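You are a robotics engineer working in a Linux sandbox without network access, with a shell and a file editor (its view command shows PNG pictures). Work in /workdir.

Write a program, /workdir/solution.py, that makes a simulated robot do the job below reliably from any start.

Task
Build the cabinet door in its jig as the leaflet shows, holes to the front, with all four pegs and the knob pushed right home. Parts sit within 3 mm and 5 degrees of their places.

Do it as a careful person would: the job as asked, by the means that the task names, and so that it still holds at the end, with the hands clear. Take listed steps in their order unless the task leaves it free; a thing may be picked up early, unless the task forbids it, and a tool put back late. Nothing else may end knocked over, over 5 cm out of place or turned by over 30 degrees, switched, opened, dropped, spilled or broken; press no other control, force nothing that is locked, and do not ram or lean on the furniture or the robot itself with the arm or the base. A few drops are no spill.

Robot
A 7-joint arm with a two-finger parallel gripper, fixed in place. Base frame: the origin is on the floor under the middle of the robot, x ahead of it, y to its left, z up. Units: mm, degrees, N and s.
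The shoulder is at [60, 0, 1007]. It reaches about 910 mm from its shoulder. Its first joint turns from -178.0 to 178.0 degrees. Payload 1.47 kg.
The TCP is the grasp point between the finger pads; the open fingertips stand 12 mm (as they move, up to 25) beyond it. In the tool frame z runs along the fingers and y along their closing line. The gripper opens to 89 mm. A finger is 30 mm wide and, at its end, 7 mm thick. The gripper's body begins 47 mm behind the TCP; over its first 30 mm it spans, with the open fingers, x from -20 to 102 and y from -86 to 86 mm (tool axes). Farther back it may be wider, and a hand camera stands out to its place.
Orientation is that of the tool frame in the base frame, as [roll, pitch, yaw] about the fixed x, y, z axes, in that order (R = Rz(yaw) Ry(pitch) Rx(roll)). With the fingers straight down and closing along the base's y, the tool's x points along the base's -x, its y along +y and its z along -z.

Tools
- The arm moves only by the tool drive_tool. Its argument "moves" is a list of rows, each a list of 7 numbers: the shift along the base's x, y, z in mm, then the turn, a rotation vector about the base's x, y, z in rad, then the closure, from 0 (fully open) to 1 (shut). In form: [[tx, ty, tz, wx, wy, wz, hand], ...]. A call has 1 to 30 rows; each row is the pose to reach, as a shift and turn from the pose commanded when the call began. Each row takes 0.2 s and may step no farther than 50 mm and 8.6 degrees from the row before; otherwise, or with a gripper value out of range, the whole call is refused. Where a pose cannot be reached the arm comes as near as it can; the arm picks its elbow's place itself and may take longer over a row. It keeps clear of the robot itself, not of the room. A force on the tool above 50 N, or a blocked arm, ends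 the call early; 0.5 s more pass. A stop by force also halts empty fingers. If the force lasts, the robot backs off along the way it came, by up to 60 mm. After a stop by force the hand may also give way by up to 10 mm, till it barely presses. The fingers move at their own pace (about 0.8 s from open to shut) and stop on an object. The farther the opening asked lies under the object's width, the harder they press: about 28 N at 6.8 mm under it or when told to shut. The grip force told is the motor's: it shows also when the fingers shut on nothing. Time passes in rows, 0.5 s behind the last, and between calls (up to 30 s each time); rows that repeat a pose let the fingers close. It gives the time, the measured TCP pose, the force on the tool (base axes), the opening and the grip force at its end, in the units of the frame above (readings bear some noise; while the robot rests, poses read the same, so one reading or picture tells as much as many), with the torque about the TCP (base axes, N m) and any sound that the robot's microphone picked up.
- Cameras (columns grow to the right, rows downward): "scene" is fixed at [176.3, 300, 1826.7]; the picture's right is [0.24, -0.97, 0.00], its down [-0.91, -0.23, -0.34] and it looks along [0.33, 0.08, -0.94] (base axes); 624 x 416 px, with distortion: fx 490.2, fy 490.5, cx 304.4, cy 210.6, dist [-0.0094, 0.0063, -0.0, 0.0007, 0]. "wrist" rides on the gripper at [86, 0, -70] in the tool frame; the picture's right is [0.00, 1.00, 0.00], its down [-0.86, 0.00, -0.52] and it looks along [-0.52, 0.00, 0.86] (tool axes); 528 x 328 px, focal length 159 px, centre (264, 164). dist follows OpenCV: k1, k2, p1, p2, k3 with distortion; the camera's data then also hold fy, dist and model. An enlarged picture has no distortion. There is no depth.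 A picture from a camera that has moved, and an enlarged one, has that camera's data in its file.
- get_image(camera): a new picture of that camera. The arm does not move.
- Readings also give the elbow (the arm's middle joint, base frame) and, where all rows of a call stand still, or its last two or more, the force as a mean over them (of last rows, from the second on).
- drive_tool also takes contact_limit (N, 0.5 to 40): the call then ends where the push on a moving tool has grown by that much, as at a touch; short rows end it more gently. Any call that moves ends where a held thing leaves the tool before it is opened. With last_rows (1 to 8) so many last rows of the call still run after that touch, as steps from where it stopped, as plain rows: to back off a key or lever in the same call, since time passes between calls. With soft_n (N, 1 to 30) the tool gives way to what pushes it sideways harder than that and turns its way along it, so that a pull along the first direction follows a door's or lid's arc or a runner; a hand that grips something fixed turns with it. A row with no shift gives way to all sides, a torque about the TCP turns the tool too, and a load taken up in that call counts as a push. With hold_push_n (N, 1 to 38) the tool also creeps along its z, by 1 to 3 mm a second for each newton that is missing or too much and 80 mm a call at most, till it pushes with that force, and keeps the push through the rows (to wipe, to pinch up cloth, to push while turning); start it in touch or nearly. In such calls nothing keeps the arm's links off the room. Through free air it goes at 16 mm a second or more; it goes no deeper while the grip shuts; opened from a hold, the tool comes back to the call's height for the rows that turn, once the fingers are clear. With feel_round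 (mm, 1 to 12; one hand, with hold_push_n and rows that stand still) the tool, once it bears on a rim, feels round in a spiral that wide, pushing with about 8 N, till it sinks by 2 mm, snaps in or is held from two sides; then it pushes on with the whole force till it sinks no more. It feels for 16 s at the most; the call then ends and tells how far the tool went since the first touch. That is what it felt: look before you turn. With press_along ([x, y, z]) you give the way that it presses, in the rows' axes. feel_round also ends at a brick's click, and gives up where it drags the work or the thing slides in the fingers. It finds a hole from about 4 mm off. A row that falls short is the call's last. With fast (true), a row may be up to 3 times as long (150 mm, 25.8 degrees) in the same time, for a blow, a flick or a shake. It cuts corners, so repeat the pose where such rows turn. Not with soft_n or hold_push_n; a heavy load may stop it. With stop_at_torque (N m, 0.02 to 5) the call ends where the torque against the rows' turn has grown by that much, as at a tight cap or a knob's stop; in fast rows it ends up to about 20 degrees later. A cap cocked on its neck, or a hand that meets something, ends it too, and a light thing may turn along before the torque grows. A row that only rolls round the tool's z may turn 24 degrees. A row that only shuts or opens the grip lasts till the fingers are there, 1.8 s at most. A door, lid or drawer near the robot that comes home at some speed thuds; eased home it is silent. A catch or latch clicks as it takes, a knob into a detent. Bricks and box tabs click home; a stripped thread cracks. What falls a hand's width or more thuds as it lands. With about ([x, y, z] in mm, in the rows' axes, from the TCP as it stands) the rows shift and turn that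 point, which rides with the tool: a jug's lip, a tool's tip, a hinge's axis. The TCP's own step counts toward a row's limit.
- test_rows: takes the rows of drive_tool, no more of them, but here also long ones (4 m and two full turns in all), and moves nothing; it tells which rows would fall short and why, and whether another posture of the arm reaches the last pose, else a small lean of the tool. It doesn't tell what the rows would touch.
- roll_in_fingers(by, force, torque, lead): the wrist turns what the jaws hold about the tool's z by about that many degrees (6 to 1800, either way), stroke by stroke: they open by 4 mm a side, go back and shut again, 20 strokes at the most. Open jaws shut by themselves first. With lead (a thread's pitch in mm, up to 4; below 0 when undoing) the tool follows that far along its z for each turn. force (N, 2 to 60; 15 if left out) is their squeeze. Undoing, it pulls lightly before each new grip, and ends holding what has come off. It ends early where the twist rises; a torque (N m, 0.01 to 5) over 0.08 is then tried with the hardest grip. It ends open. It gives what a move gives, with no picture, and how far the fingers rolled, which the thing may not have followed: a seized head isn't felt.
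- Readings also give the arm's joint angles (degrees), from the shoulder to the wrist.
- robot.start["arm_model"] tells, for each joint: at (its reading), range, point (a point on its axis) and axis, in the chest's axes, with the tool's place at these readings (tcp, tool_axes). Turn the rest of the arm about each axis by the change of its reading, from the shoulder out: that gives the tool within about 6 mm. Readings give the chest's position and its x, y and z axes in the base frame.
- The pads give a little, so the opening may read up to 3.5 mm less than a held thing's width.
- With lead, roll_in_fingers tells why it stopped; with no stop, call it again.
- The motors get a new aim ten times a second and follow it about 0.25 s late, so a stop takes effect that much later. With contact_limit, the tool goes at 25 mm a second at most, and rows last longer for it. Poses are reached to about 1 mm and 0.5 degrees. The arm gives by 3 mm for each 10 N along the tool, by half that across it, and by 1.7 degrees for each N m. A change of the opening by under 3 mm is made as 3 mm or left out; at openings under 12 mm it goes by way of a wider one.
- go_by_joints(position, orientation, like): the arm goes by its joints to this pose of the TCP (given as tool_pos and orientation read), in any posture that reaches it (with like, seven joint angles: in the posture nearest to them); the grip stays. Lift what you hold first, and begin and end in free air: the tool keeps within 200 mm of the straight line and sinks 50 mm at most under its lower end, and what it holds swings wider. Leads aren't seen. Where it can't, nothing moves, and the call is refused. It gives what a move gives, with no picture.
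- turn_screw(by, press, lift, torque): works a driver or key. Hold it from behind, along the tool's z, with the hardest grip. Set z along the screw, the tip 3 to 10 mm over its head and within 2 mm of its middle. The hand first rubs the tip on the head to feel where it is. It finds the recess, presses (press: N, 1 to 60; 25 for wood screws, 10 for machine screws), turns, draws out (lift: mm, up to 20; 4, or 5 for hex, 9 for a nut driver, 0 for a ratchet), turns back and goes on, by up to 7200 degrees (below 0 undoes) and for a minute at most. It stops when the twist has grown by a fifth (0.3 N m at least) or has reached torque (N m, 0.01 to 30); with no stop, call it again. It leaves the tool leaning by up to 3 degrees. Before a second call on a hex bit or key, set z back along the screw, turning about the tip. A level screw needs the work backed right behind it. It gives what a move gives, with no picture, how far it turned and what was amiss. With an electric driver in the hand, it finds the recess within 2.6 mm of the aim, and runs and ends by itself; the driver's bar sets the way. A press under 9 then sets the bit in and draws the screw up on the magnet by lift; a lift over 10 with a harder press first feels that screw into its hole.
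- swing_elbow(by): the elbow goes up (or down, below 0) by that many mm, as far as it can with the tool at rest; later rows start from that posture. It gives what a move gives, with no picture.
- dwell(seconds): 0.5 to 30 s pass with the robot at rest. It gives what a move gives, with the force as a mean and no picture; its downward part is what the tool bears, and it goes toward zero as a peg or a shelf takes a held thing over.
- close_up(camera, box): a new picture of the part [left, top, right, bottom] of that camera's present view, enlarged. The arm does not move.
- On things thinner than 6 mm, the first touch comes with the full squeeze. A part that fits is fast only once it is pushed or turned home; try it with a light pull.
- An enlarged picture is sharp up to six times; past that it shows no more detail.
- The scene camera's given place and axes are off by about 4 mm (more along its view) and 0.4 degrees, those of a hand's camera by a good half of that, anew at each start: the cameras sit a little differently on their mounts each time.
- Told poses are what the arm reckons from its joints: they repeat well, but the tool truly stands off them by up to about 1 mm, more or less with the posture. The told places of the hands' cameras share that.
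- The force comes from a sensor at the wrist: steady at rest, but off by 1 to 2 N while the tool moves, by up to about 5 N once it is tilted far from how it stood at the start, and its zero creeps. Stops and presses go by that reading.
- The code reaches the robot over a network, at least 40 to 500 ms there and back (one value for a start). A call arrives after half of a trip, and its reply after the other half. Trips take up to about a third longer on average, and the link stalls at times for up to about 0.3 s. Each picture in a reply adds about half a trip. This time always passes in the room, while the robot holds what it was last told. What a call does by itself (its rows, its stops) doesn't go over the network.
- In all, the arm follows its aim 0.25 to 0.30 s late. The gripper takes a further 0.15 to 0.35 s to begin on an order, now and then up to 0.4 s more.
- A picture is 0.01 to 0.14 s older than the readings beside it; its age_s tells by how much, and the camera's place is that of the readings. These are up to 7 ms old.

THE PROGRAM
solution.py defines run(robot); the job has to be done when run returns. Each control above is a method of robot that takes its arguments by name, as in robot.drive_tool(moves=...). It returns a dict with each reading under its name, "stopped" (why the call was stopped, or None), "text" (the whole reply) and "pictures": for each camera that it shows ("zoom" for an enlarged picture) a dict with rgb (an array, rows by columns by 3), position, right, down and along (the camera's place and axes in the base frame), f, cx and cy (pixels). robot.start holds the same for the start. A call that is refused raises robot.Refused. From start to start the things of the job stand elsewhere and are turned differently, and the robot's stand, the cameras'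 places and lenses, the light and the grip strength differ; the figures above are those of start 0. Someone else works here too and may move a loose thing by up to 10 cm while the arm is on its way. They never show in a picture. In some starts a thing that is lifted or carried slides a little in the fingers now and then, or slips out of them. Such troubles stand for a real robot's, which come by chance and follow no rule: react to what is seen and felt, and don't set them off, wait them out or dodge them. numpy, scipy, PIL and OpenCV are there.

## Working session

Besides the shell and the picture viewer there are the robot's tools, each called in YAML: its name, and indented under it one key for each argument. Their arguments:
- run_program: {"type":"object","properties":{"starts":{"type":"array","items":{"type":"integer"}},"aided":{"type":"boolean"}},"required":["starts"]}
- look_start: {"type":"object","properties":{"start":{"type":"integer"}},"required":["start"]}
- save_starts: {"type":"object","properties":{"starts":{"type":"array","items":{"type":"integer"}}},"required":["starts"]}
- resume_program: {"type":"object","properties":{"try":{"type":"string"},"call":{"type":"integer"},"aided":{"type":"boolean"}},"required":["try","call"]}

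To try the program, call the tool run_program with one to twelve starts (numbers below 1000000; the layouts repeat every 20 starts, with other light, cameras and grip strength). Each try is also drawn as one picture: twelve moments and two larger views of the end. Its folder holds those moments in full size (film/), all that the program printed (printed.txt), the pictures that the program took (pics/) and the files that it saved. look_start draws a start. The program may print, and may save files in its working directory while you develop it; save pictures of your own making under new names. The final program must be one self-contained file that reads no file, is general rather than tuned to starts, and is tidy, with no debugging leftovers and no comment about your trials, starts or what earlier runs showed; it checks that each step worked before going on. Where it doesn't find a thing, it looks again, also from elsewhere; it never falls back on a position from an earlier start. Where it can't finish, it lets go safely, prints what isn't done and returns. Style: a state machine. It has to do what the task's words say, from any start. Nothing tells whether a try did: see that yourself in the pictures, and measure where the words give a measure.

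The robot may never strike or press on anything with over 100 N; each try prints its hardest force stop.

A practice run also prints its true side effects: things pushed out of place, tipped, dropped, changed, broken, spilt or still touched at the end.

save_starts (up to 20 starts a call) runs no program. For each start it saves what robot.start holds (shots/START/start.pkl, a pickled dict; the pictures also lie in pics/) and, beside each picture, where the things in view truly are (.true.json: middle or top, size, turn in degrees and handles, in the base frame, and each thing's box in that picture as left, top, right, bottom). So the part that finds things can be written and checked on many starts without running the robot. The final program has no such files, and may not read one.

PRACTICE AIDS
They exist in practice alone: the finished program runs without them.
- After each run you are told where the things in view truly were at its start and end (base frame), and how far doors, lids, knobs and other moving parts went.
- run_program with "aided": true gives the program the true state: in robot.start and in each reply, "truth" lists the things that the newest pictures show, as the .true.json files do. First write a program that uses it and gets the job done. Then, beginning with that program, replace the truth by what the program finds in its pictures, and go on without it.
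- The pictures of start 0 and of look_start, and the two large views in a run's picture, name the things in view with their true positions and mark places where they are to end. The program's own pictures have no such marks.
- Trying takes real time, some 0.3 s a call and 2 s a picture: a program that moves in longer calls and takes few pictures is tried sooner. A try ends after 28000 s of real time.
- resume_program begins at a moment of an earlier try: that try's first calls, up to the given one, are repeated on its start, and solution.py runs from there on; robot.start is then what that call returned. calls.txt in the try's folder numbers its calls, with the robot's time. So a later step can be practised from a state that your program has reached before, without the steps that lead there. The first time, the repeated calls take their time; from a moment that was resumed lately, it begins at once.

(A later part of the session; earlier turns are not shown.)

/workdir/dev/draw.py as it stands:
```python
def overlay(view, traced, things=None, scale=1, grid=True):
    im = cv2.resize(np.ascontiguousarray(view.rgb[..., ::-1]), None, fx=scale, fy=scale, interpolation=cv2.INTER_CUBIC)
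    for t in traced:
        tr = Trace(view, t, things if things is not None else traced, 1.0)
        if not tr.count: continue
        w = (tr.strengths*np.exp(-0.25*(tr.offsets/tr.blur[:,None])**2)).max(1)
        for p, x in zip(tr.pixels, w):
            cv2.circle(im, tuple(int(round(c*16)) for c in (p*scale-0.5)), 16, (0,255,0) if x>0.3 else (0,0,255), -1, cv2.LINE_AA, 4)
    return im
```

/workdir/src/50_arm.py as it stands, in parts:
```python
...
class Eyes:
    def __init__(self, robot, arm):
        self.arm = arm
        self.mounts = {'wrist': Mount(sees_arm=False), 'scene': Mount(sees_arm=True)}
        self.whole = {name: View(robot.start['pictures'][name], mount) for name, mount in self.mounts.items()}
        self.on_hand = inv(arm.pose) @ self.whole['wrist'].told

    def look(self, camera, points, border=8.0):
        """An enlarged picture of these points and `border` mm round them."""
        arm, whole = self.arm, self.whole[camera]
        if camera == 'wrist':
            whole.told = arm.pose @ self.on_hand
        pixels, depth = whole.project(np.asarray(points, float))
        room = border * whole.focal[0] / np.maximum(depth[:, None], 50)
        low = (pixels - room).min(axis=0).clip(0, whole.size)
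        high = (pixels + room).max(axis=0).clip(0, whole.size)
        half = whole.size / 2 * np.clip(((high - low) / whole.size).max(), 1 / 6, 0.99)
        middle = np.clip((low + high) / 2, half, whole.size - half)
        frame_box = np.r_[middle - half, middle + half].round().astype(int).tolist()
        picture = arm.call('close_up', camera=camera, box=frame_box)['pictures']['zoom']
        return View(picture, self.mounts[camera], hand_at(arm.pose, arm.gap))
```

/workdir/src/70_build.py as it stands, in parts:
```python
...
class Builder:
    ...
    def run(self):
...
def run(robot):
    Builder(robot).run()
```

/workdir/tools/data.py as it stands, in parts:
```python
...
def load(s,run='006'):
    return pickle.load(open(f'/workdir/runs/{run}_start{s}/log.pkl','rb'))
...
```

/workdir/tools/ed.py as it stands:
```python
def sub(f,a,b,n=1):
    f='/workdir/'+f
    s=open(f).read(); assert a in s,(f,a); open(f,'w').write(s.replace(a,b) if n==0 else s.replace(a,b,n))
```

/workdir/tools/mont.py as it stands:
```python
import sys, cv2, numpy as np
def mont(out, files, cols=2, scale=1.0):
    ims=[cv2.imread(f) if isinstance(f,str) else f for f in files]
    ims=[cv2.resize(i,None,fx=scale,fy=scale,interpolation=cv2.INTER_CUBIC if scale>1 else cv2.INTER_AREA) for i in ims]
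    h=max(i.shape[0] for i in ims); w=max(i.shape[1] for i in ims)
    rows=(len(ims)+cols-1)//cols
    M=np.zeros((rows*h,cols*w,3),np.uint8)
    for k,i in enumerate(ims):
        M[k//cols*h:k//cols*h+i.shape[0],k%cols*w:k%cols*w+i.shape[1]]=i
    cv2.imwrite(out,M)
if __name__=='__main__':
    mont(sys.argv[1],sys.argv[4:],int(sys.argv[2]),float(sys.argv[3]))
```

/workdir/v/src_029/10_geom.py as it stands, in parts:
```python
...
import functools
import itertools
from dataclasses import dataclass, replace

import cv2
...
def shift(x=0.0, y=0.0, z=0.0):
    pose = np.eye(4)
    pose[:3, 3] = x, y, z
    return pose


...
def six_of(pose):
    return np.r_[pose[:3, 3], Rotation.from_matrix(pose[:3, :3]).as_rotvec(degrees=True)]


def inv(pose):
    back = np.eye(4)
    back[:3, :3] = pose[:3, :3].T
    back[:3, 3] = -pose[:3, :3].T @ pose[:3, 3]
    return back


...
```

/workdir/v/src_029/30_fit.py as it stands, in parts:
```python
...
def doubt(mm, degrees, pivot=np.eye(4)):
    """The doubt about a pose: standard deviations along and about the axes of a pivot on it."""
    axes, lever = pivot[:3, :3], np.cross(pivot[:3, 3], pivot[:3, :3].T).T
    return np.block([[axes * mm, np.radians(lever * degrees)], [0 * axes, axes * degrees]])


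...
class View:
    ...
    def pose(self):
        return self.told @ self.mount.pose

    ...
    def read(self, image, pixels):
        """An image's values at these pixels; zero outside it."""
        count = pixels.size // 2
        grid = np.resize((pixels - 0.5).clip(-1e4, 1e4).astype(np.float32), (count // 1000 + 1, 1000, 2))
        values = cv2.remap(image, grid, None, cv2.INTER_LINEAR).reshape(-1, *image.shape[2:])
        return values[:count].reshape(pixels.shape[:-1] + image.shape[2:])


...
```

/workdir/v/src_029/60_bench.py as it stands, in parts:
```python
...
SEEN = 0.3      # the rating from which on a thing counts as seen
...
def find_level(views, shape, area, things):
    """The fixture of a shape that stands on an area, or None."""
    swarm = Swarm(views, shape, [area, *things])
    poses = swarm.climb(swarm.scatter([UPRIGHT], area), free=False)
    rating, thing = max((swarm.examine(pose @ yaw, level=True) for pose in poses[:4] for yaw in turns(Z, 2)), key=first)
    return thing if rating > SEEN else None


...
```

```bash
cd /workdir && cat >> tools/data.py <<'E'
class Tour(Replay):
    def __init__(self,f):
        r=pickle.load(open(f,'rb')); self.start=r[0]; self.calls=r[1:]; self.k=0
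E
python3 - <<'E'
import pickle
f=open('/workdir/runs/030_start218/rec0.pkl','rb'); out=[pickle.load(f)]
while sum(c[0]=='close_up' for c in out[1:])<16: out.append(pickle.load(f))
pickle.dump(out,open('/workdir/data/tour_030_start218.pkl','wb'))
E
cat > /tmp/b.py <<'E'
exec(open('/workdir/tools/data.py').read())
class Stop(BaseException): pass
_m=measure
def measure(views,traced,things,doubts,reach):
    if len(views)==6 and reach==10:
        global V,JG; V,JG=views,traced[0]; raise Stop
    return _m(views,traced,things,doubts,reach)
for f in sorted(glob.glob('data/tour_*'))[int(sys.argv[1])::2]:
    b=Builder(Tour(f))
    try: b.run()
    except Stop: pass
    p0=JG.pose; M=V[0].mount; s=f[10:-4]; R=[]
    for z in (0,-8,8):
        JG.pose,M.pose=p0,shift(z=z)
        for rep in range(2):
            F=_m(V,[JG],[],{JG: doubt([3, 3, 0], [0, 0, 0.6]), M: doubt([2, 2, 3], 0.3)},10 if rep==0 else 5)
            s+=' %.2f %5.1f'%(F.support,M.pose[2,3]); R.append((F.support,six_of(inv(p0)@JG.pose)[[0,1,5]].round(1),six_of(M.pose).round(1)))
        s+=' |'
    print(s,*max(R,key=first)[1:],flush=True)
E
export OMP_NUM_THREADS=1; time (python3 /tmp/b.py 0 > /tmp/o1 & python3 /tmp/b.py 1 > /tmp/o2; wait); sort /tmp/o1 /tmp/o2
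```

```text
026_start100 0.64  -3.9 0.64  -3.9 | 0.64  -3.9 0.64  -3.9 | 0.64  -3.9 0.64  -3.9 | [ 0.8 -1.2  0. ] [-1.3  1.  -3.9 -0.3  0.4  0.2]
026_start101 0.57   0.9 0.57   0.9 | 0.57   0.9 0.58   0.9 | 0.48   1.2 0.48   1.1 | [-1.9  3.   0.2] [ 0.8 -1.9  0.9  0.1 -0.5 -0.3]
026_start103 0.61   1.4 0.61   1.4 | 0.61   1.4 0.61   1.4 | 0.61   1.4 0.61   1.4 | [-2.7  0.2 -0.1] [-1.9  1.9  1.4  0.1 -0.2  0.1]
026_start109 0.62   4.6 0.62   4.6 | 0.62   4.6 0.62   4.6 | 0.62   4.6 0.62   4.6 | [ 0.5 -2.2  0. ] [-0.4  1.   4.6 -0.1  0.  -0.1]
026_start110 0.56   2.0 0.56   2.0 | 0.56   2.0 0.56   2.0 | 0.56   2.0 0.56   2.0 | [ 2.3 -1.3 -0.2] [ 1.4  0.8  2.  -0.1  0.1  0.1]
026_start112 0.63   3.6 0.63   3.7 | 0.63   3.6 0.63   3.7 | 0.63   3.7 0.63   3.7 | [ 1.  -0.8  0.1] [ 0.8  0.2  3.7  0.1  0.  -0.1]
026_start114 0.63  -6.3 0.63  -6.3 | 0.63  -6.3 0.63  -6.3 | 0.63  -6.3 0.63  -6.3 | [-1.   3.9 -0.1] [-0.8 -0.3 -6.3  0.1 -0.1  0.2]
026_start116 0.58   0.7 0.58   0.7 | 0.58   0.7 0.58   0.7 | 0.58   0.7 0.58   0.7 | [-2.8 -0.5 -0.1] [-0.3 -0.7  0.7 -0.2 -0.4 -0.1]
026_start117 0.64   0.2 0.64   0.2 | 0.64   0.2 0.64   0.2 | 0.64   0.2 0.64   0.2 | [-2.5 -3.3  0.3] [-1.8  1.8  0.2 -0.2  0.  -0.3]
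026_start46 0.52  -1.6 0.52  -1.6 | 0.52  -1.6 0.52  -1.6 | 0.52  -1.6 0.52  -1.6 | [-1.3  1.6 -0.2] [-0.3 -2.4 -1.6 -0.2 -0.2  0.1]
027_start122 0.56   1.3 0.56   1.3 | 0.56   1.3 0.56   1.3 | 0.56   1.3 0.56   1.3 | [-1.9  1.6  0. ] [-1.9  0.1  1.3  0.3 -0.1  0. ]
027_start123 0.56  -1.6 0.56  -1.6 | 0.56  -1.6 0.56  -1.6 | 0.56  -1.6 0.56  -1.6 | [-3.4  2.9 -0.3] [-0.9 -1.9 -1.6 -0.1 -0.4  0.1]
027_start129 0.62  -2.0 0.62  -2.0 | 0.62  -2.0 0.62  -2.0 | 0.62  -2.0 0.62  -2.0 | [-1.7 -2.4 -0. ] [ 0.4  2.4 -2.  -0.1 -0.1 -0. ]
027_start132 0.63  -2.6 0.63  -2.6 | 0.63  -2.6 0.63  -2.6 | 0.63  -2.6 0.63  -2.6 | [1.3 0.8 0.2] [ 0.6 -0.6 -2.6 -0.1  0.1 -0. ]
027_start138 0.62   0.9 0.62   0.9 | 0.62   0.9 0.62   0.9 | 0.62   0.9 0.62   0.9 | [-2.2  0.9 -0.1] [-1.5  1.   0.9  0.1 -0.1 -0. ]
028_start140 0.64  -5.5 0.64  -5.5 | 0.64  -5.5 0.64  -5.5 | 0.64  -5.5 0.64  -5.5 | [-1.5  2.2  0.2] [-1.   0.5 -5.5  0.   0.2 -0. ]
028_start141 0.61   0.7 0.61   0.7 | 0.61   0.7 0.61   0.7 | 0.61   0.7 0.61   0.7 | [ 0.3 -4.5 -0.1] [ 0.5  3.   0.7 -0.2  0.1  0.1]
028_start144 0.66   5.7 0.66   5.7 | 0.66   5.7 0.66   5.7 | 0.66   5.7 0.66   5.7 | [ 1.9 -2.7 -0.1] [-0.8 -1.3  5.7 -0.2  0.   0.1]
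028_start145 0.64  -4.4 0.64  -4.4 | 0.64  -4.4 0.64  -4.4 | 0.64  -4.4 0.64  -4.4 | [ 1.   2.8 -0.2] [ 1.9 -0.7 -4.4  0.3 -0.1  0.1]
028_start146 0.64  -3.4 0.64  -3.4 | 0.64  -3.4 0.64  -3.4 | 0.64  -3.4 0.64  -3.4 | [-0.2 -0.7 -0. ] [ 0.   0.5 -3.4 -0.2  0.  -0.1]
028_start147 0.60   6.6 0.60   6.6 | 0.60   6.6 0.60   6.6 | 0.60   6.6 0.60   6.6 | [ 4.2 -3.3 -0.1] [ 0.6  1.4  6.6 -0.   0.3  0.1]
028_start148 0.62  -0.6 0.63  -0.6 | 0.62  -0.6 0.62  -0.6 | 0.62  -0.6 0.62  -0.6 | [-1.4 -2.2 -0.1] [-2.3  0.6 -0.6 -0.3  0.   0.1]
028_start150 0.65   1.3 0.65   1.3 | 0.64   1.3 0.65   1.3 | 0.65   1.3 0.65   1.3 | [-4.1  0.5  0.1] [-2.8 -0.7  1.3 -0.  -0.1 -0.1]
028_start151 0.65  -3.3 0.65  -3.3 | 0.65  -3.3 0.65  -3.3 | 0.65  -3.2 0.65  -3.3 | [-0.4  1.1  0.2] [-0.2 -0.6 -3.2  0.1 -0.  -0.2]
029_start152 0.64   0.9 0.64   0.9 | 0.64   0.9 0.64   0.9 | 0.64   0.9 0.64   0.9 | [ 3.1 -0.7 -0.1] [ 0.2 -0.8  0.9 -0.   0.2  0.1]
029_start153 0.64  -2.0 0.64  -2.0 | 0.64  -2.0 0.64  -2.0 | 0.64  -2.0 0.64  -2.0 | [-3.   4.1  0.3] [-1.4 -1.7 -2.   0.2 -0.2 -0.2]
029_start154 0.56  -2.0 0.56  -2.0 | 0.56  -2.0 0.56  -2.0 | 0.56  -2.0 0.56  -2.0 | [1.7 3.  0.1] [ 1.3 -0.4 -2.   0.3 -0.   0. ]
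029_start155 0.63  -3.3 0.63  -3.3 | 0.63  -3.3 0.63  -3.3 | 0.63  -3.3 0.63  -3.3 | [-1.   2.1  0.3] [-2.8 -0.9 -3.3  0.1  0.2 -0.3]
029_start156 0.61  -0.5 0.61  -0.4 | 0.61  -0.5 0.61  -0.4 | 0.61  -0.4 0.61  -0.4 | [ 0.7 -1.7 -0.1] [ 1.7  1.2 -0.5 -0.1 -0.1  0.1]
029_start157 0.64   0.4 0.64   0.4 | 0.64   0.4 0.64   0.4 | 0.64   0.4 0.64   0.4 | [-2.1  1.6 -0.3] [-3.5 -1.1  0.4 -0.1 -0.   0.2]
029_start159 0.66  -4.4 0.66  -4.4 | 0.66  -4.4 0.66  -4.4 | 0.66  -4.4 0.66  -4.4 | [-1.5  0.4  0.1] [-1.2 -0.8 -4.4 -0.2  0.  -0. ]
029_start162 0.63  -2.1 0.63  -2.1 | 0.63  -2.1 0.63  -2.1 | 0.63  -2.0 0.63  -2.1 | [-0.6 -0.6 -0.1] [-0.4  0.6 -2.  -0.2  0.1  0.1]
029_start163 0.64   1.4 0.64   1.4 | 0.64   1.4 0.64   1.4 | 0.64   1.4 0.64   1.4 | [-0.3 -1.8 -0. ] [-2.2  0.7  1.4 -0.3  0.3  0.1]
030_start200 0.65  -1.1 0.65  -1.1 | 0.65  -1.1 0.65  -1.1 | 0.65  -1.1 0.65  -1.1 | [-4.1  3.1 -0.1] [-3.9 -0.5 -1.1  0.1 -0.1  0.2]
030_start201 0.64  -1.9 0.64  -1.9 | 0.64  -1.9 0.64  -1.9 | 0.64  -1.9 0.64  -1.9 | [ 1.3  1.1 -0.1] [-1.4  0.8 -1.9  0.2  0.3  0.3]
030_start202 0.62  -1.6 0.62  -1.6 | 0.62  -1.6 0.62  -1.6 | 0.62  -1.6 0.62  -1.6 | [-4.7  0.4 -0.1] [-1.4 -1.9 -1.6 -0.4 -0.4  0.1]
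030_start203 0.65   1.4 0.65   1.4 | 0.65   1.4 0.65   1.4 | 0.65   1.4 0.65   1.4 | [ 1.9 -2.8  0.1] [ 1.3  1.8  1.4 -0.1  0.1  0. ]
030_start205 0.66  -1.4 0.66  -1.4 | 0.66  -1.4 0.66  -1.4 | 0.66  -1.4 0.66  -1.4 | [-1.9  1.1 -0. ] [-2.9 -0.2 -1.4 -0.1  0.2  0. ]
030_start207 0.60  -8.5 0.60  -8.5 | 0.60  -8.5 0.60  -8.5 | 0.60  -8.5 0.60  -8.5 | [-3.6  1.  -0.4] [ 0.7  1.2 -8.5 -0.1 -0.2  0.4]
030_start210 0.64  -0.3 0.64  -0.3 | 0.64  -0.3 0.64  -0.3 | 0.64  -0.3 0.64  -0.3 | [ 0.1  0.4 -0.1] [ 0.9 -0.4 -0.3 -0.  -0.1  0.1]
030_start212 0.58   1.0 0.58   1.0 | 0.58   1.0 0.58   1.0 | 0.58   1.0 0.58   1.0 | [-1.8 -1.8  0.1] [-1.7  0.   1.  -0.3  0.1 -0.1]
030_start218 0.45  -1.5 0.40  -1.0 | 0.45  -1.5 0.40  -1.0 | 0.40  -1.0 0.40  -1.0 | [-2.3  2.  -0. ] [-0.6  0.5 -1.5  0.2 -0.2  0.1]
real	0m39.015s
user	1m16.551s
sys	0m0.342s
```

```bash
cd /workdir && head -24 runs/030_start218/log.txt | grep -v TRUE | cut -c1-220; grep -n "#" runs/030_start218/log.txt | head -12 | cut -c1-200; cat > /tmp/b2.py <<'E'
exec(open('/workdir/tools/data.py').read())
class Stop(BaseException): pass
_m=measure
def measure(views,traced,things,doubts,reach):
    if len(views)==6 and reach==10:
        global V,JG; V,JG=views,traced[0]; _m(views,traced,things,doubts,reach); raise Stop
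    return _m(views,traced,things,doubts,reach)
r=Tour('data/tour_030_start218.pkl'); b=Builder(r)
try: b.run()
except Stop: pass
for c in r.calls[:r.k]: print(c[0],c[2]['time'],c[2]['tool_pos'],c[2]['orientation'],np.round(c[2]['joint angles']),[ (p.get('age_s'),p['position']) for k,p in c[2].get('pictures',{}).items()])
ims=[overlay(v,[JG]) for v in V]
cv2.imwrite('/tmp/a.png',np.vstack([np.hstack(ims[::2]),np.hstack(ims[1::2])]))
M=V[0].mount
for v in V:
    v.mount=copy.copy(M); F=_m([v],[JG],[],{v.mount:doubt(1,0.4)},5); print('%.2f'%F.support,six_of(inv(M.pose)@v.mount.pose))
E
OMP_NUM_THREADS=1 python3 /tmp/b2.py
```

```text
== find_jig  cpu 1 
   #1 t1 drive n2 [ 0. -0. 25.] r0  -> [ 485.4  222.2 1048.2] F [0 0 0] gap 88.8  
   #2 t6 drive n22 [-28.   64.5  21.7] r148  -> [ 457.5  286.5 1070.2] F [0 0 0] gap 88.8  
== calibrate  cpu 1 
   #4 t9 drive n5 [   1.5   57.5 -160.1] r14  -> [119.8 -49.5 170.1] F [0 0 0] gap 88.8  
2:   #1 t1 drive n2 [ 0. -0. 25.] r0  -> [ 485.4  222.2 1048.2] F [0 0 0] gap 88.8  
15:   #2 t6 drive n22 [-28.   64.5  21.7] r148  -> [ 457.5  286.5 1070.2] F [0 0 0] gap 88.8  
17:   #4 t9 drive n5 [   1.5   57.5 -160.1] r14  -> [119.8 -49.5 170.1] F [0 0 0] gap 88.8  
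31:   #7 t11 drive n4 [-119.9   29.8  -20. ] r25  -> [  0.8 -20.4 150.5] F [0 0 0] gap 88.8  
32:   #10 t14 drive n13 [-60.2  20.1  19.8] r90  -> [-59.9   0.3 169.7] F [0 0 0] gap 88.8  
33:   #11 t15 swing  -> [-59.8   0.3 169.8] F [0 0 0] gap 88.8  [ 38  30  22  88 -12  64 -73]
35:   #14 t19 drive n14 [  97.5 -118.2  140.1] r93  -> [  39.9 -120.1  310.1] F [0 0 0] gap 88.8  
48:   #18 t22 drive n5 [-40. 140.  10.] r25  -> [ -0.1  20.4 319.4] F [0 0 0] gap 88.8  
49:   #21 t27 drive n19 [-120.  -250.1  -64.8] r131  -> [-120.2 -230.1  254.4] F [0 0 0] gap 88.8  
50:   #24 t32 drive n19 [198.   49.7  -4.7] r131  -> [  78.4 -180.4  250.2] F [0 0 0] gap 88.8  
51:   #25 t36 drive n19 [222.  -49.6   4.9] r131  -> [ 300.  -229.7  254.9] F [0 0 0] gap 88.8  
56:   #28 t50 drive n18 [-630.   169.9   25. ] r45  -> [-329.3  -59.5  281. ] F [0 0 0] gap 88.8  
drive_tool 1.3 [485.4, 222.2, 1048.2] [-180.0, 0.1, -180.0] [  22.    0.    6.  104.    0.   76. -152.] []
drive_tool 6.4 [457.5, 286.5, 1070.2] [179.8, -20.1, 32.0] [ 17. -14.  17. 121.   4.  53.   1.] []Traceback (most recent call last):
  File "/tmp/b2.py", line 11, in <module>
    for c in r.calls[:r.k]: print(c[0],c[2]['time'],c[2]['tool_pos'],c[2]['orientation'],np.round(c[2]['joint angles']),[ (p.get('age_s'),p['position']) for k,p in c[2].get('pictures',{}).items()])
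                                       ~~~~^^^^^^^^
KeyError: 'time'
```

View /tmp/a.png

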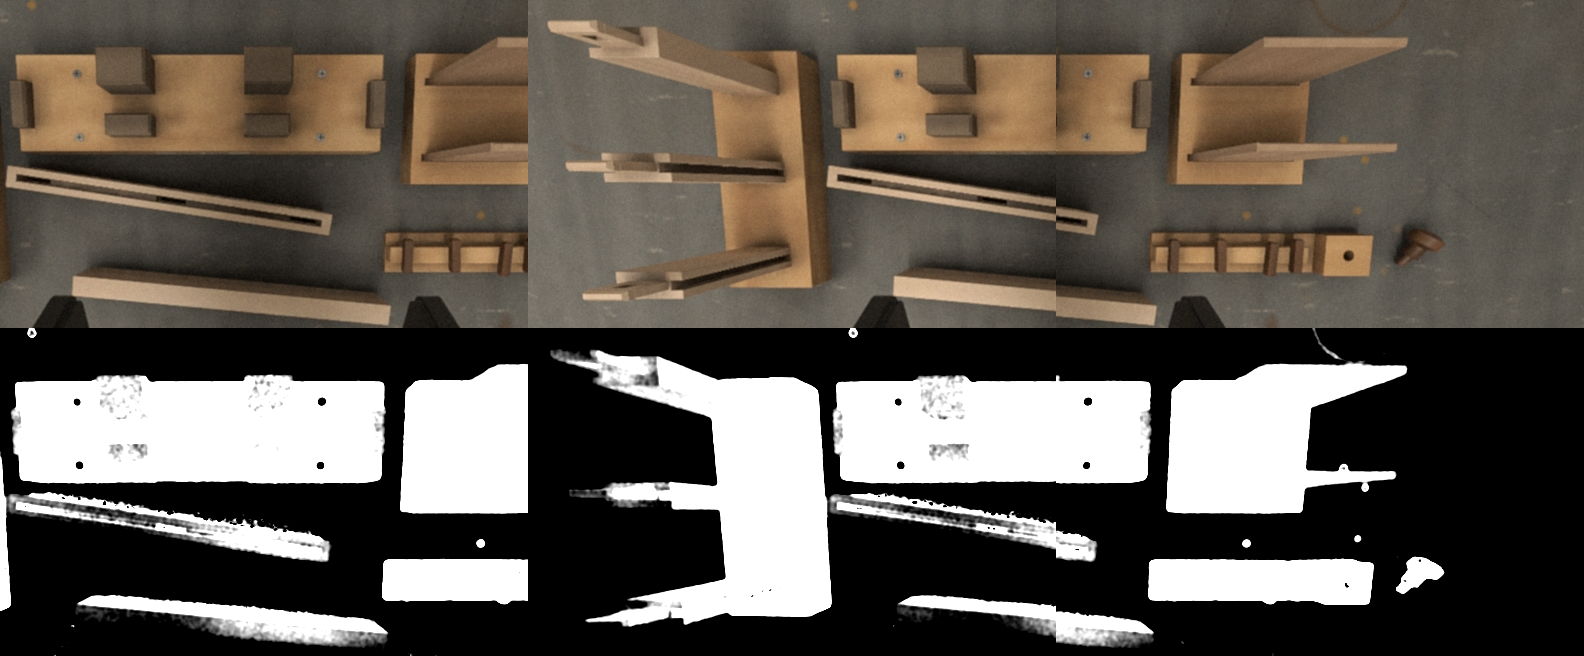

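```bash
cd /workdir && sed -i "s/^for c in r.calls\[:r.k\]: print.*//" /tmp/b2.py && OMP_NUM_THREADS=1 python3 /tmp/b2.py
```

```text
0.65 [ 1.69  0.25 -0.68  0.26 -0.39 -0.15]
0.61 [ 0.26  0.66 -0.47  0.15 -0.01 -0.14]
0.60 [ 2.4   0.15 -0.29 -0.01 -0.32 -0.08]
0.59 [-0.08 -0.28  0.11 -0.07  0.04 -0.02]
0.54 [-0.2   0.4  -0.31  0.12  0.06 -0.01]
0.56 [ 0.34  0.26 -0.05  0.04 -0.09 -0.08]
```

View /tmp/a.png

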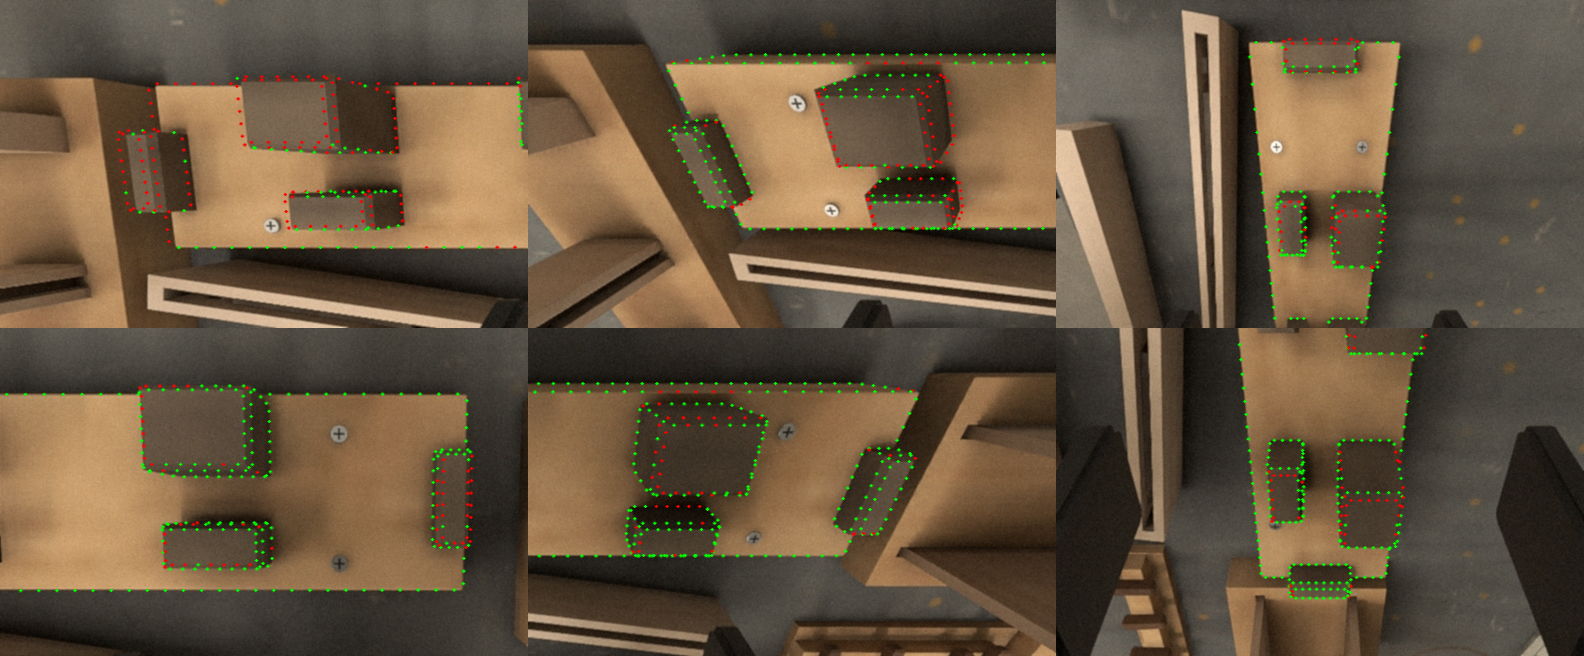

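```bash
cd /workdir && cat >> /tmp/b2.py <<'E'
for c in r.calls[:r.k]:
    if c[0]=='close_up': print(c[1],{k:v for k,v in c[2]['pictures']['zoom'].items() if k!='rgb'})
print({k:v for k,v in r.start['pictures']['wrist'].items() if k!='rgb'})
for v in V: v.mount=M
p0=JG.pose; R=[]
rng=np.random.default_rng(0)
for i in range(40):
    JG.pose,M.pose=p0@shift(*rng.normal(size=2)*2),shift(*rng.normal(size=3)*[1.5,1.5,4])
    F=_m(V,[JG],[],{JG: doubt([3, 3, 0], [0, 0, 0.6]), M: doubt([2, 2, 3], 0.3)},10); R.append((round(F.support,2),six_of(inv(p0)@JG.pose).round(1).tolist(),six_of(M.pose).round(1).tolist()))
for x in sorted(R,reverse=True)[::4]: print(x)
E
OMP_NUM_THREADS=1 python3 /tmp/b2.py
```

```text
0.65 [ 1.69  0.25 -0.68  0.26 -0.39 -0.15]
0.61 [ 0.26  0.66 -0.47  0.15 -0.01 -0.14]
0.60 [ 2.4   0.15 -0.29 -0.01 -0.32 -0.08]
0.59 [-0.08 -0.28  0.11 -0.07  0.04 -0.02]
0.54 [-0.2   0.4  -0.31  0.12  0.06 -0.01]
0.56 [ 0.34  0.26 -0.05  0.04 -0.09 -0.08]
{'camera': 'wrist', 'box': [13, 0, 510, 309]} {'position': array([ 505.5,  316. , 1165.5]), 'right': array([ 0.53, -0.85,  0.  ]), 'down': array([-0.83, -0.52,  0.19]), 'along': array([-0.16, -0.1 , -0.98]), 'f': 168.8, 'cx': 266.7, 'cy': 174.1, 'age_s': 0.141}
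{'camera': 'wrist', 'box': [6, 82, 199, 201]} {'position': array([ 533.3,  360.3, 1009. ]), 'right': array([ 0.71, -0.71, -0.  ]), 'down': array([-0.7 , -0.7 ,  0.11]), 'along': array([-0.08, -0.08, -0.99]), 'f': 435.0, 'cx': 705.8, 'cy': 225.6, 'age_s': 0.127}
{'camera': 'wrist', 'box': [153, 92, 314, 192]} {'position': array([ 533.3,  360.4, 1009. ]), 'right': array([ 0.71, -0.71, -0.  ]), 'down': array([-0.7 , -0.7 ,  0.11]), 'along': array([-0.08, -0.08, -0.99]), 'f': 521.4, 'cx': 364.0, 'cy': 236.1, 'age_s': 0.133}
{'camera': 'wrist', 'box': [46, 63, 272, 203]} {'position': array([496.1, 492.3, 960.8]), 'right': array([ 0.71, -0.71, -0.  ]), 'down': array([-0.6 , -0.61,  0.52]), 'along': array([-0.37, -0.36, -0.86]), 'f': 371.4, 'cx': 509.3, 'cy': 236.4, 'age_s': 0.13}
{'camera': 'wrist', 'box': [253, 62, 480, 204]} {'position': array([496.2, 492.1, 960.6]), 'right': array([ 0.71, -0.71, -0.  ]), 'down': array([-0.6 , -0.61,  0.52]), 'along': array([-0.37, -0.36, -0.86]), 'f': 367.2, 'cx': 27.2, 'cy': 235.6, 'age_s': 0.136}
{'camera': 'wrist', 'box': [121, 20, 413, 201]} {'position': array([347. , 550.2, 979.5]), 'right': array([ 0.71,  0.71, -0.  ]), 'down': array([ 0.61, -0.6 ,  0.52]), 'along': array([ 0.37, -0.37, -0.85]), 'f': 287.5, 'cx': 258.6, 'cy': 260.7, 'age_s': 0.121}
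{'camera': 'wrist', 'box': [179, 159, 352, 267]} {'position': array([347. , 550.1, 979.4]), 'right': array([ 0.71,  0.71, -0.  ]), 'down': array([ 0.61, -0.6 ,  0.52]), 'along': array([ 0.37, -0.37, -0.85]), 'f': 482.9, 'cx': 259.4, 'cy': 15.2, 'age_s': 0.138}
{'position': array([ 400.1,  222.9, 1093.2]), 'right': array([-0.,  1.,  0.]), 'down': array([0.85, 0.  , 0.52]), 'along': array([ 0.52,  0.  , -0.85]), 'f': 159.0, 'cx': 264.0, 'cy': 164.0, 'age_s': 0.116}
(np.float64(0.46), [-0.1, 0.3, 0.0, 0.0, 0.0, -0.2], [0.5, -0.1, -1.3, 0.1, -0.4, 0.1])
(np.float64(0.46), [-0.1, 0.3, 0.0, 0.0, 0.0, -0.2], [0.5, -0.1, -1.3, 0.1, -0.4, 0.1])
(np.float64(0.46), [-0.1, 0.3, 0.0, 0.0, 0.0, -0.2], [0.5, -0.1, -1.3, 0.1, -0.4, 0.1])
(np.float64(0.45), [0.2, 0.0, 0.0, 0.0, 0.0, -0.1], [-0.6, 0.5, -1.5, 0.2, -0.2, 0.1])
(np.float64(0.4), [-0.0, 0.0, 0.0, 0.0, 0.0, 0.0], [-2.3, 0.1, -1.0, 0.1, 0.2, 0.1])
(np.float64(0.4), [-0.0, -0.0, 0.0, 0.0, 0.0, -0.0], [-2.3, 0.1, -1.0, 0.1, 0.2, 0.1])
(np.float64(0.4), [-0.0, 0.0, 0.0, 0.0, 0.0, -0.0], [-2.3, 0.1, -1.0, 0.1, 0.2, 0.1])
(np.float64(0.4), [-0.0, -0.0, 0.0, 0.0, 0.0, -0.0], [-2.3, 0.1, -1.0, 0.1, 0.2, 0.1])
(np.float64(0.4), [-0.0, 0.0, 0.0, 0.0, 0.0, 0.0], [-2.3, 0.1, -1.0, 0.1, 0.2, 0.1])
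(np.float64(0.4), [-0.0, 0.0, 0.0, 0.0, 0.0, 0.0], [-2.3, 0.1, -1.0, 0.1, 0.2, 0.1])
```

```bash
cd /workdir && python3 - <<'E'
exec(open('tools/ed.py').read())
sub('src/10_geom.py',"import itertools\n","import itertools\nimport time\n")
sub('src/50_arm.py',"""        self.on_hand = inv(arm.pose) @ self.whole['wrist'].told
""","""        self.on_hand = inv(arm.pose) @ self.whole['wrist'].told
        self.calm = arm.pose    # where the arm is known to have come to rest
""")
sub('src/50_arm.py',"""        if camera == 'wrist':
            whole.told""","""        if self.calm is not arm.pose:       # a picture is a little old, and might show the end of the last move
            time.sleep(0.3)
            self.calm = arm.pose
        if camera == 'wrist':
            whole.told""")
sub('src/60_bench.py',"return thing if rating > SEEN else None","return thing if rating > 0.8 * SEEN else None")
E
cat >> tools/data.py <<'E'
time.sleep=lambda s:None
E
cat tools/fake.py; cat tools/flat.py | head -60
```

```text
# kinematic dry run of planner + travel on the 20 layouts (dev only)
exec(open('/workdir/tools/data.py').read())
NAMES={id(v):k for k,v in list(globals().items()) if isinstance(v,Shape)}
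def layout(s):
    T=json.load(open(glob.glob(f'/workdir/shots/{s}/pics/*scene*.true.json')[0]))
    T=T if isinstance(T,list) else T.get('things',T)
    m=[t for t in T if t['name']=='middle rail'][0]; R=turn(Z,m['yaw'])
    J=shift(*(np.array(m['centre'])-apply(R,[-245,-60,89])))@R
    S={'hinge stile':HINGE_STILE,'knob stile':KNOB_STILE,'end rail':END_RAIL,'middle rail':MIDDLE_RAIL,'door panel':PANEL,'square peg':PEG,'wooden knob':KNOB}
    parts=[]
    for t in T:
        if t['name'] in S:
            p=shift(*t['centre'])@turn(Z,t['yaw'])
            if t['name']=='square peg' and abs((inv(J)@p)[1,1])<0.7: p=p@turn(Z,90)
            if t['name']=='wooden knob':
                if s in (6,14,17): p=shift(*t['centre'])@R@turn(Z,{6:108,14:161,17:-13}[s])
                p=p@(turn(X,-90) if t['tilt']==0 else turn(X,90) if t['tilt']==180 else turn(X,-KNOB_LEAN))
                if t['tilt']: p=shift(z=740)@resting(KNOB,p)
            parts.append(Thing(S[t['name']],p))
    return J,parts
class Fake:
    class Refused(Exception): pass
    def __init__(self,s):
        self.start=pickle.load(open(f'/workdir/shots/{s}/start.pkl','rb')); self.k=Kinematics(self.start); self.k.low-=6; self.k.high+=6; self.k.NEAREST=130
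        self.j=np.array(self.start['joint angles']); self.p=self.k.forward(self.j)[0]; self.g=88.7; self.b=None; self.n=0; self.low=0
    def reply(self,text=''):
        return {'tool_pos':self.p[:3,3],'orientation':Rotation.from_matrix(self.p[:3,:3]).as_euler('xyz',degrees=True),'joint angles':self.j,'ft_force':[0,0,0],'finger_gap':self.g,'stopped':None,'text':text}
    def drive_tool(self,moves,**k):
        p0=self.p.copy(); self.n+=len(moves); assert len(moves)<=30
        for m in np.array(moves):
            p=p0.copy(); p[:3,3]+=m[:3]; p[:3,:3]=Rotation.from_rotvec(m[3:6]).as_matrix()@p[:3,:3]
            d,a=apart(p,self.p); assert d<49 and a<8.5,(d,a)
            j=self.k.solve(p,self.j,relax=False)
            if j is None or abs(j[2])>100:
                o=self.k.postures(p); j=min(o,key=lambda e:abs(e[1]-self.j)[6])[1] if o else j
            if j is None: print('OOR',self.j); return self.reply('out of reach')
            self.p,self.j=p,j
            if self.b.arm.held: self.low=min(self.low,(inv(self.b.bench.jig.pose)@p@self.b.arm.in_hand)[1,3])
        self.g=max(88.8*(1-m[6]),self.b.plan.grip.width if self.b.plan else 0)
        return self.reply()
    def swing_elbow(self,by):
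        j=self.k.solve(self.p,self.j); self.j=self.j if j is None else j; return self.reply()
    def go_by_joints(self,position,orientation,like):
        self.n+=1
        self.p=shift(*position); self.p[:3,:3]=Rotation.from_euler('xyz',orientation,degrees=True).as_matrix(); self.j=np.array(like); return self.reply()
class Dry(Builder):
    def __init__(self,s,steps=None):
        r=Fake(s); r.b=self; self.r=r
        Builder.__init__(self,r); J,parts=layout(s)
        self.bench=b=Bench(Thing(JIG,J),self.steps); b.loose=parts
        b.fixtures.update({RAIL_RACK:Thing(RAIL_RACK,J@shift(-245,-60)),PANEL_RACK:Thing(PANEL_RACK,J@shift(260,-10)),TRAY:Thing(TRAY,J@shift(290,-140))})
        self.eyes.look=lambda *a:None; b.confirm=lambda *a:True; self.out=[]
    def sight(self,*a): return 1
    def recover(self): print('RECOVER at',self.step.name,apply(inv(self.bench.jig.pose),self.arm.pose[:3,3]))
    def inspect(self): pass
    def grasp(self):
        p=self.plan; J=self.bench.jig.pose; t=inv(J)@p.pick; e=p.berth.seat@p.grip.pose
        d=lambda t:'%d/%d%s'%(np.degrees(np.arccos(np.clip(-t[2,2],-1,1)))+.5,heading(t[:3,2]) if t[2,2]>-.99 else heading(t[:3,0]),'^' if t[2,0]>.1 else 'v' if t[2,0]<-.1 else '')
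        self.out.append('%s c%.0f g%d %s>%s%s s%.0f,%.0f'%(NAMES[id(p.part.shape)][:3],p.grip.cost,p.gap-p.grip.width,d(t),d(e),('' if p.berth.final else ' PERCH')+' TIP'*p.tipped+' LOW'*(p.berth.mouth==118),self.planner.strain(p.hover),self.planner.strain(p.berth.porch@p.grip.pose)))
        return Builder.grasp(self)
if __name__=='__main__':
    for s in map(int,sys.argv[1:]):
        t=time.time(); b=Dry(s); b.find_jig=b.choose; b.run()
        print(s,'%.0fs'%(time.time()-t),'rows',b.r.n,'y%.0f'%b.r.low,' | '.join(b.out))
# dry runs of the planner with a stile lying flat
import sys
args=sys.argv[1:]; __name__='x'
exec(open('/workdir/tools/fake.py').read())
def one(s,which,y,roll,yaw=0,x=0):
    b=Dry(s); J=b.bench.jig.pose; bench=b.bench
    for st in b.steps[:6*which]:
        part=bench.stock(st.kind)[0]; bench.loose.remove(part); part.pose=J@st.seat; st.part=part; st.done=True
    st=b.steps[6*which]; part=bench.stock(st.kind)[0]
    part.pose=J@shift(x,y)@resting(part.shape,turn(Z,yaw)@turn(X,roll))
    b.stand_at(TOURS[0][0][0]); t=time.time()
    def choose():
        if st.part: return None
        return Builder.choose(b)
    def drag():
        p=b.plan; b.out.append('DRAG %s tool %s'%(((p.berth.pose()-p.start)[:3,3]@J[:3,:3]).round(),(inv(J)@p.pick)[:3,2].round(1))); b.arm.drive(p.hover); p.part.pose=p.berth.pose(); return choose
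    b.choose=b.find_jig=choose; b.drag=drag; b.run()
    print(s,which,y,roll,yaw,'%.0fs'%(time.time()-t),'OK' if st.part else 'FAIL','y%.0f'%b.r.low,' | '.join(b.out),flush=True)
for a in args:
    one(*map(int,a.split(',')))
```

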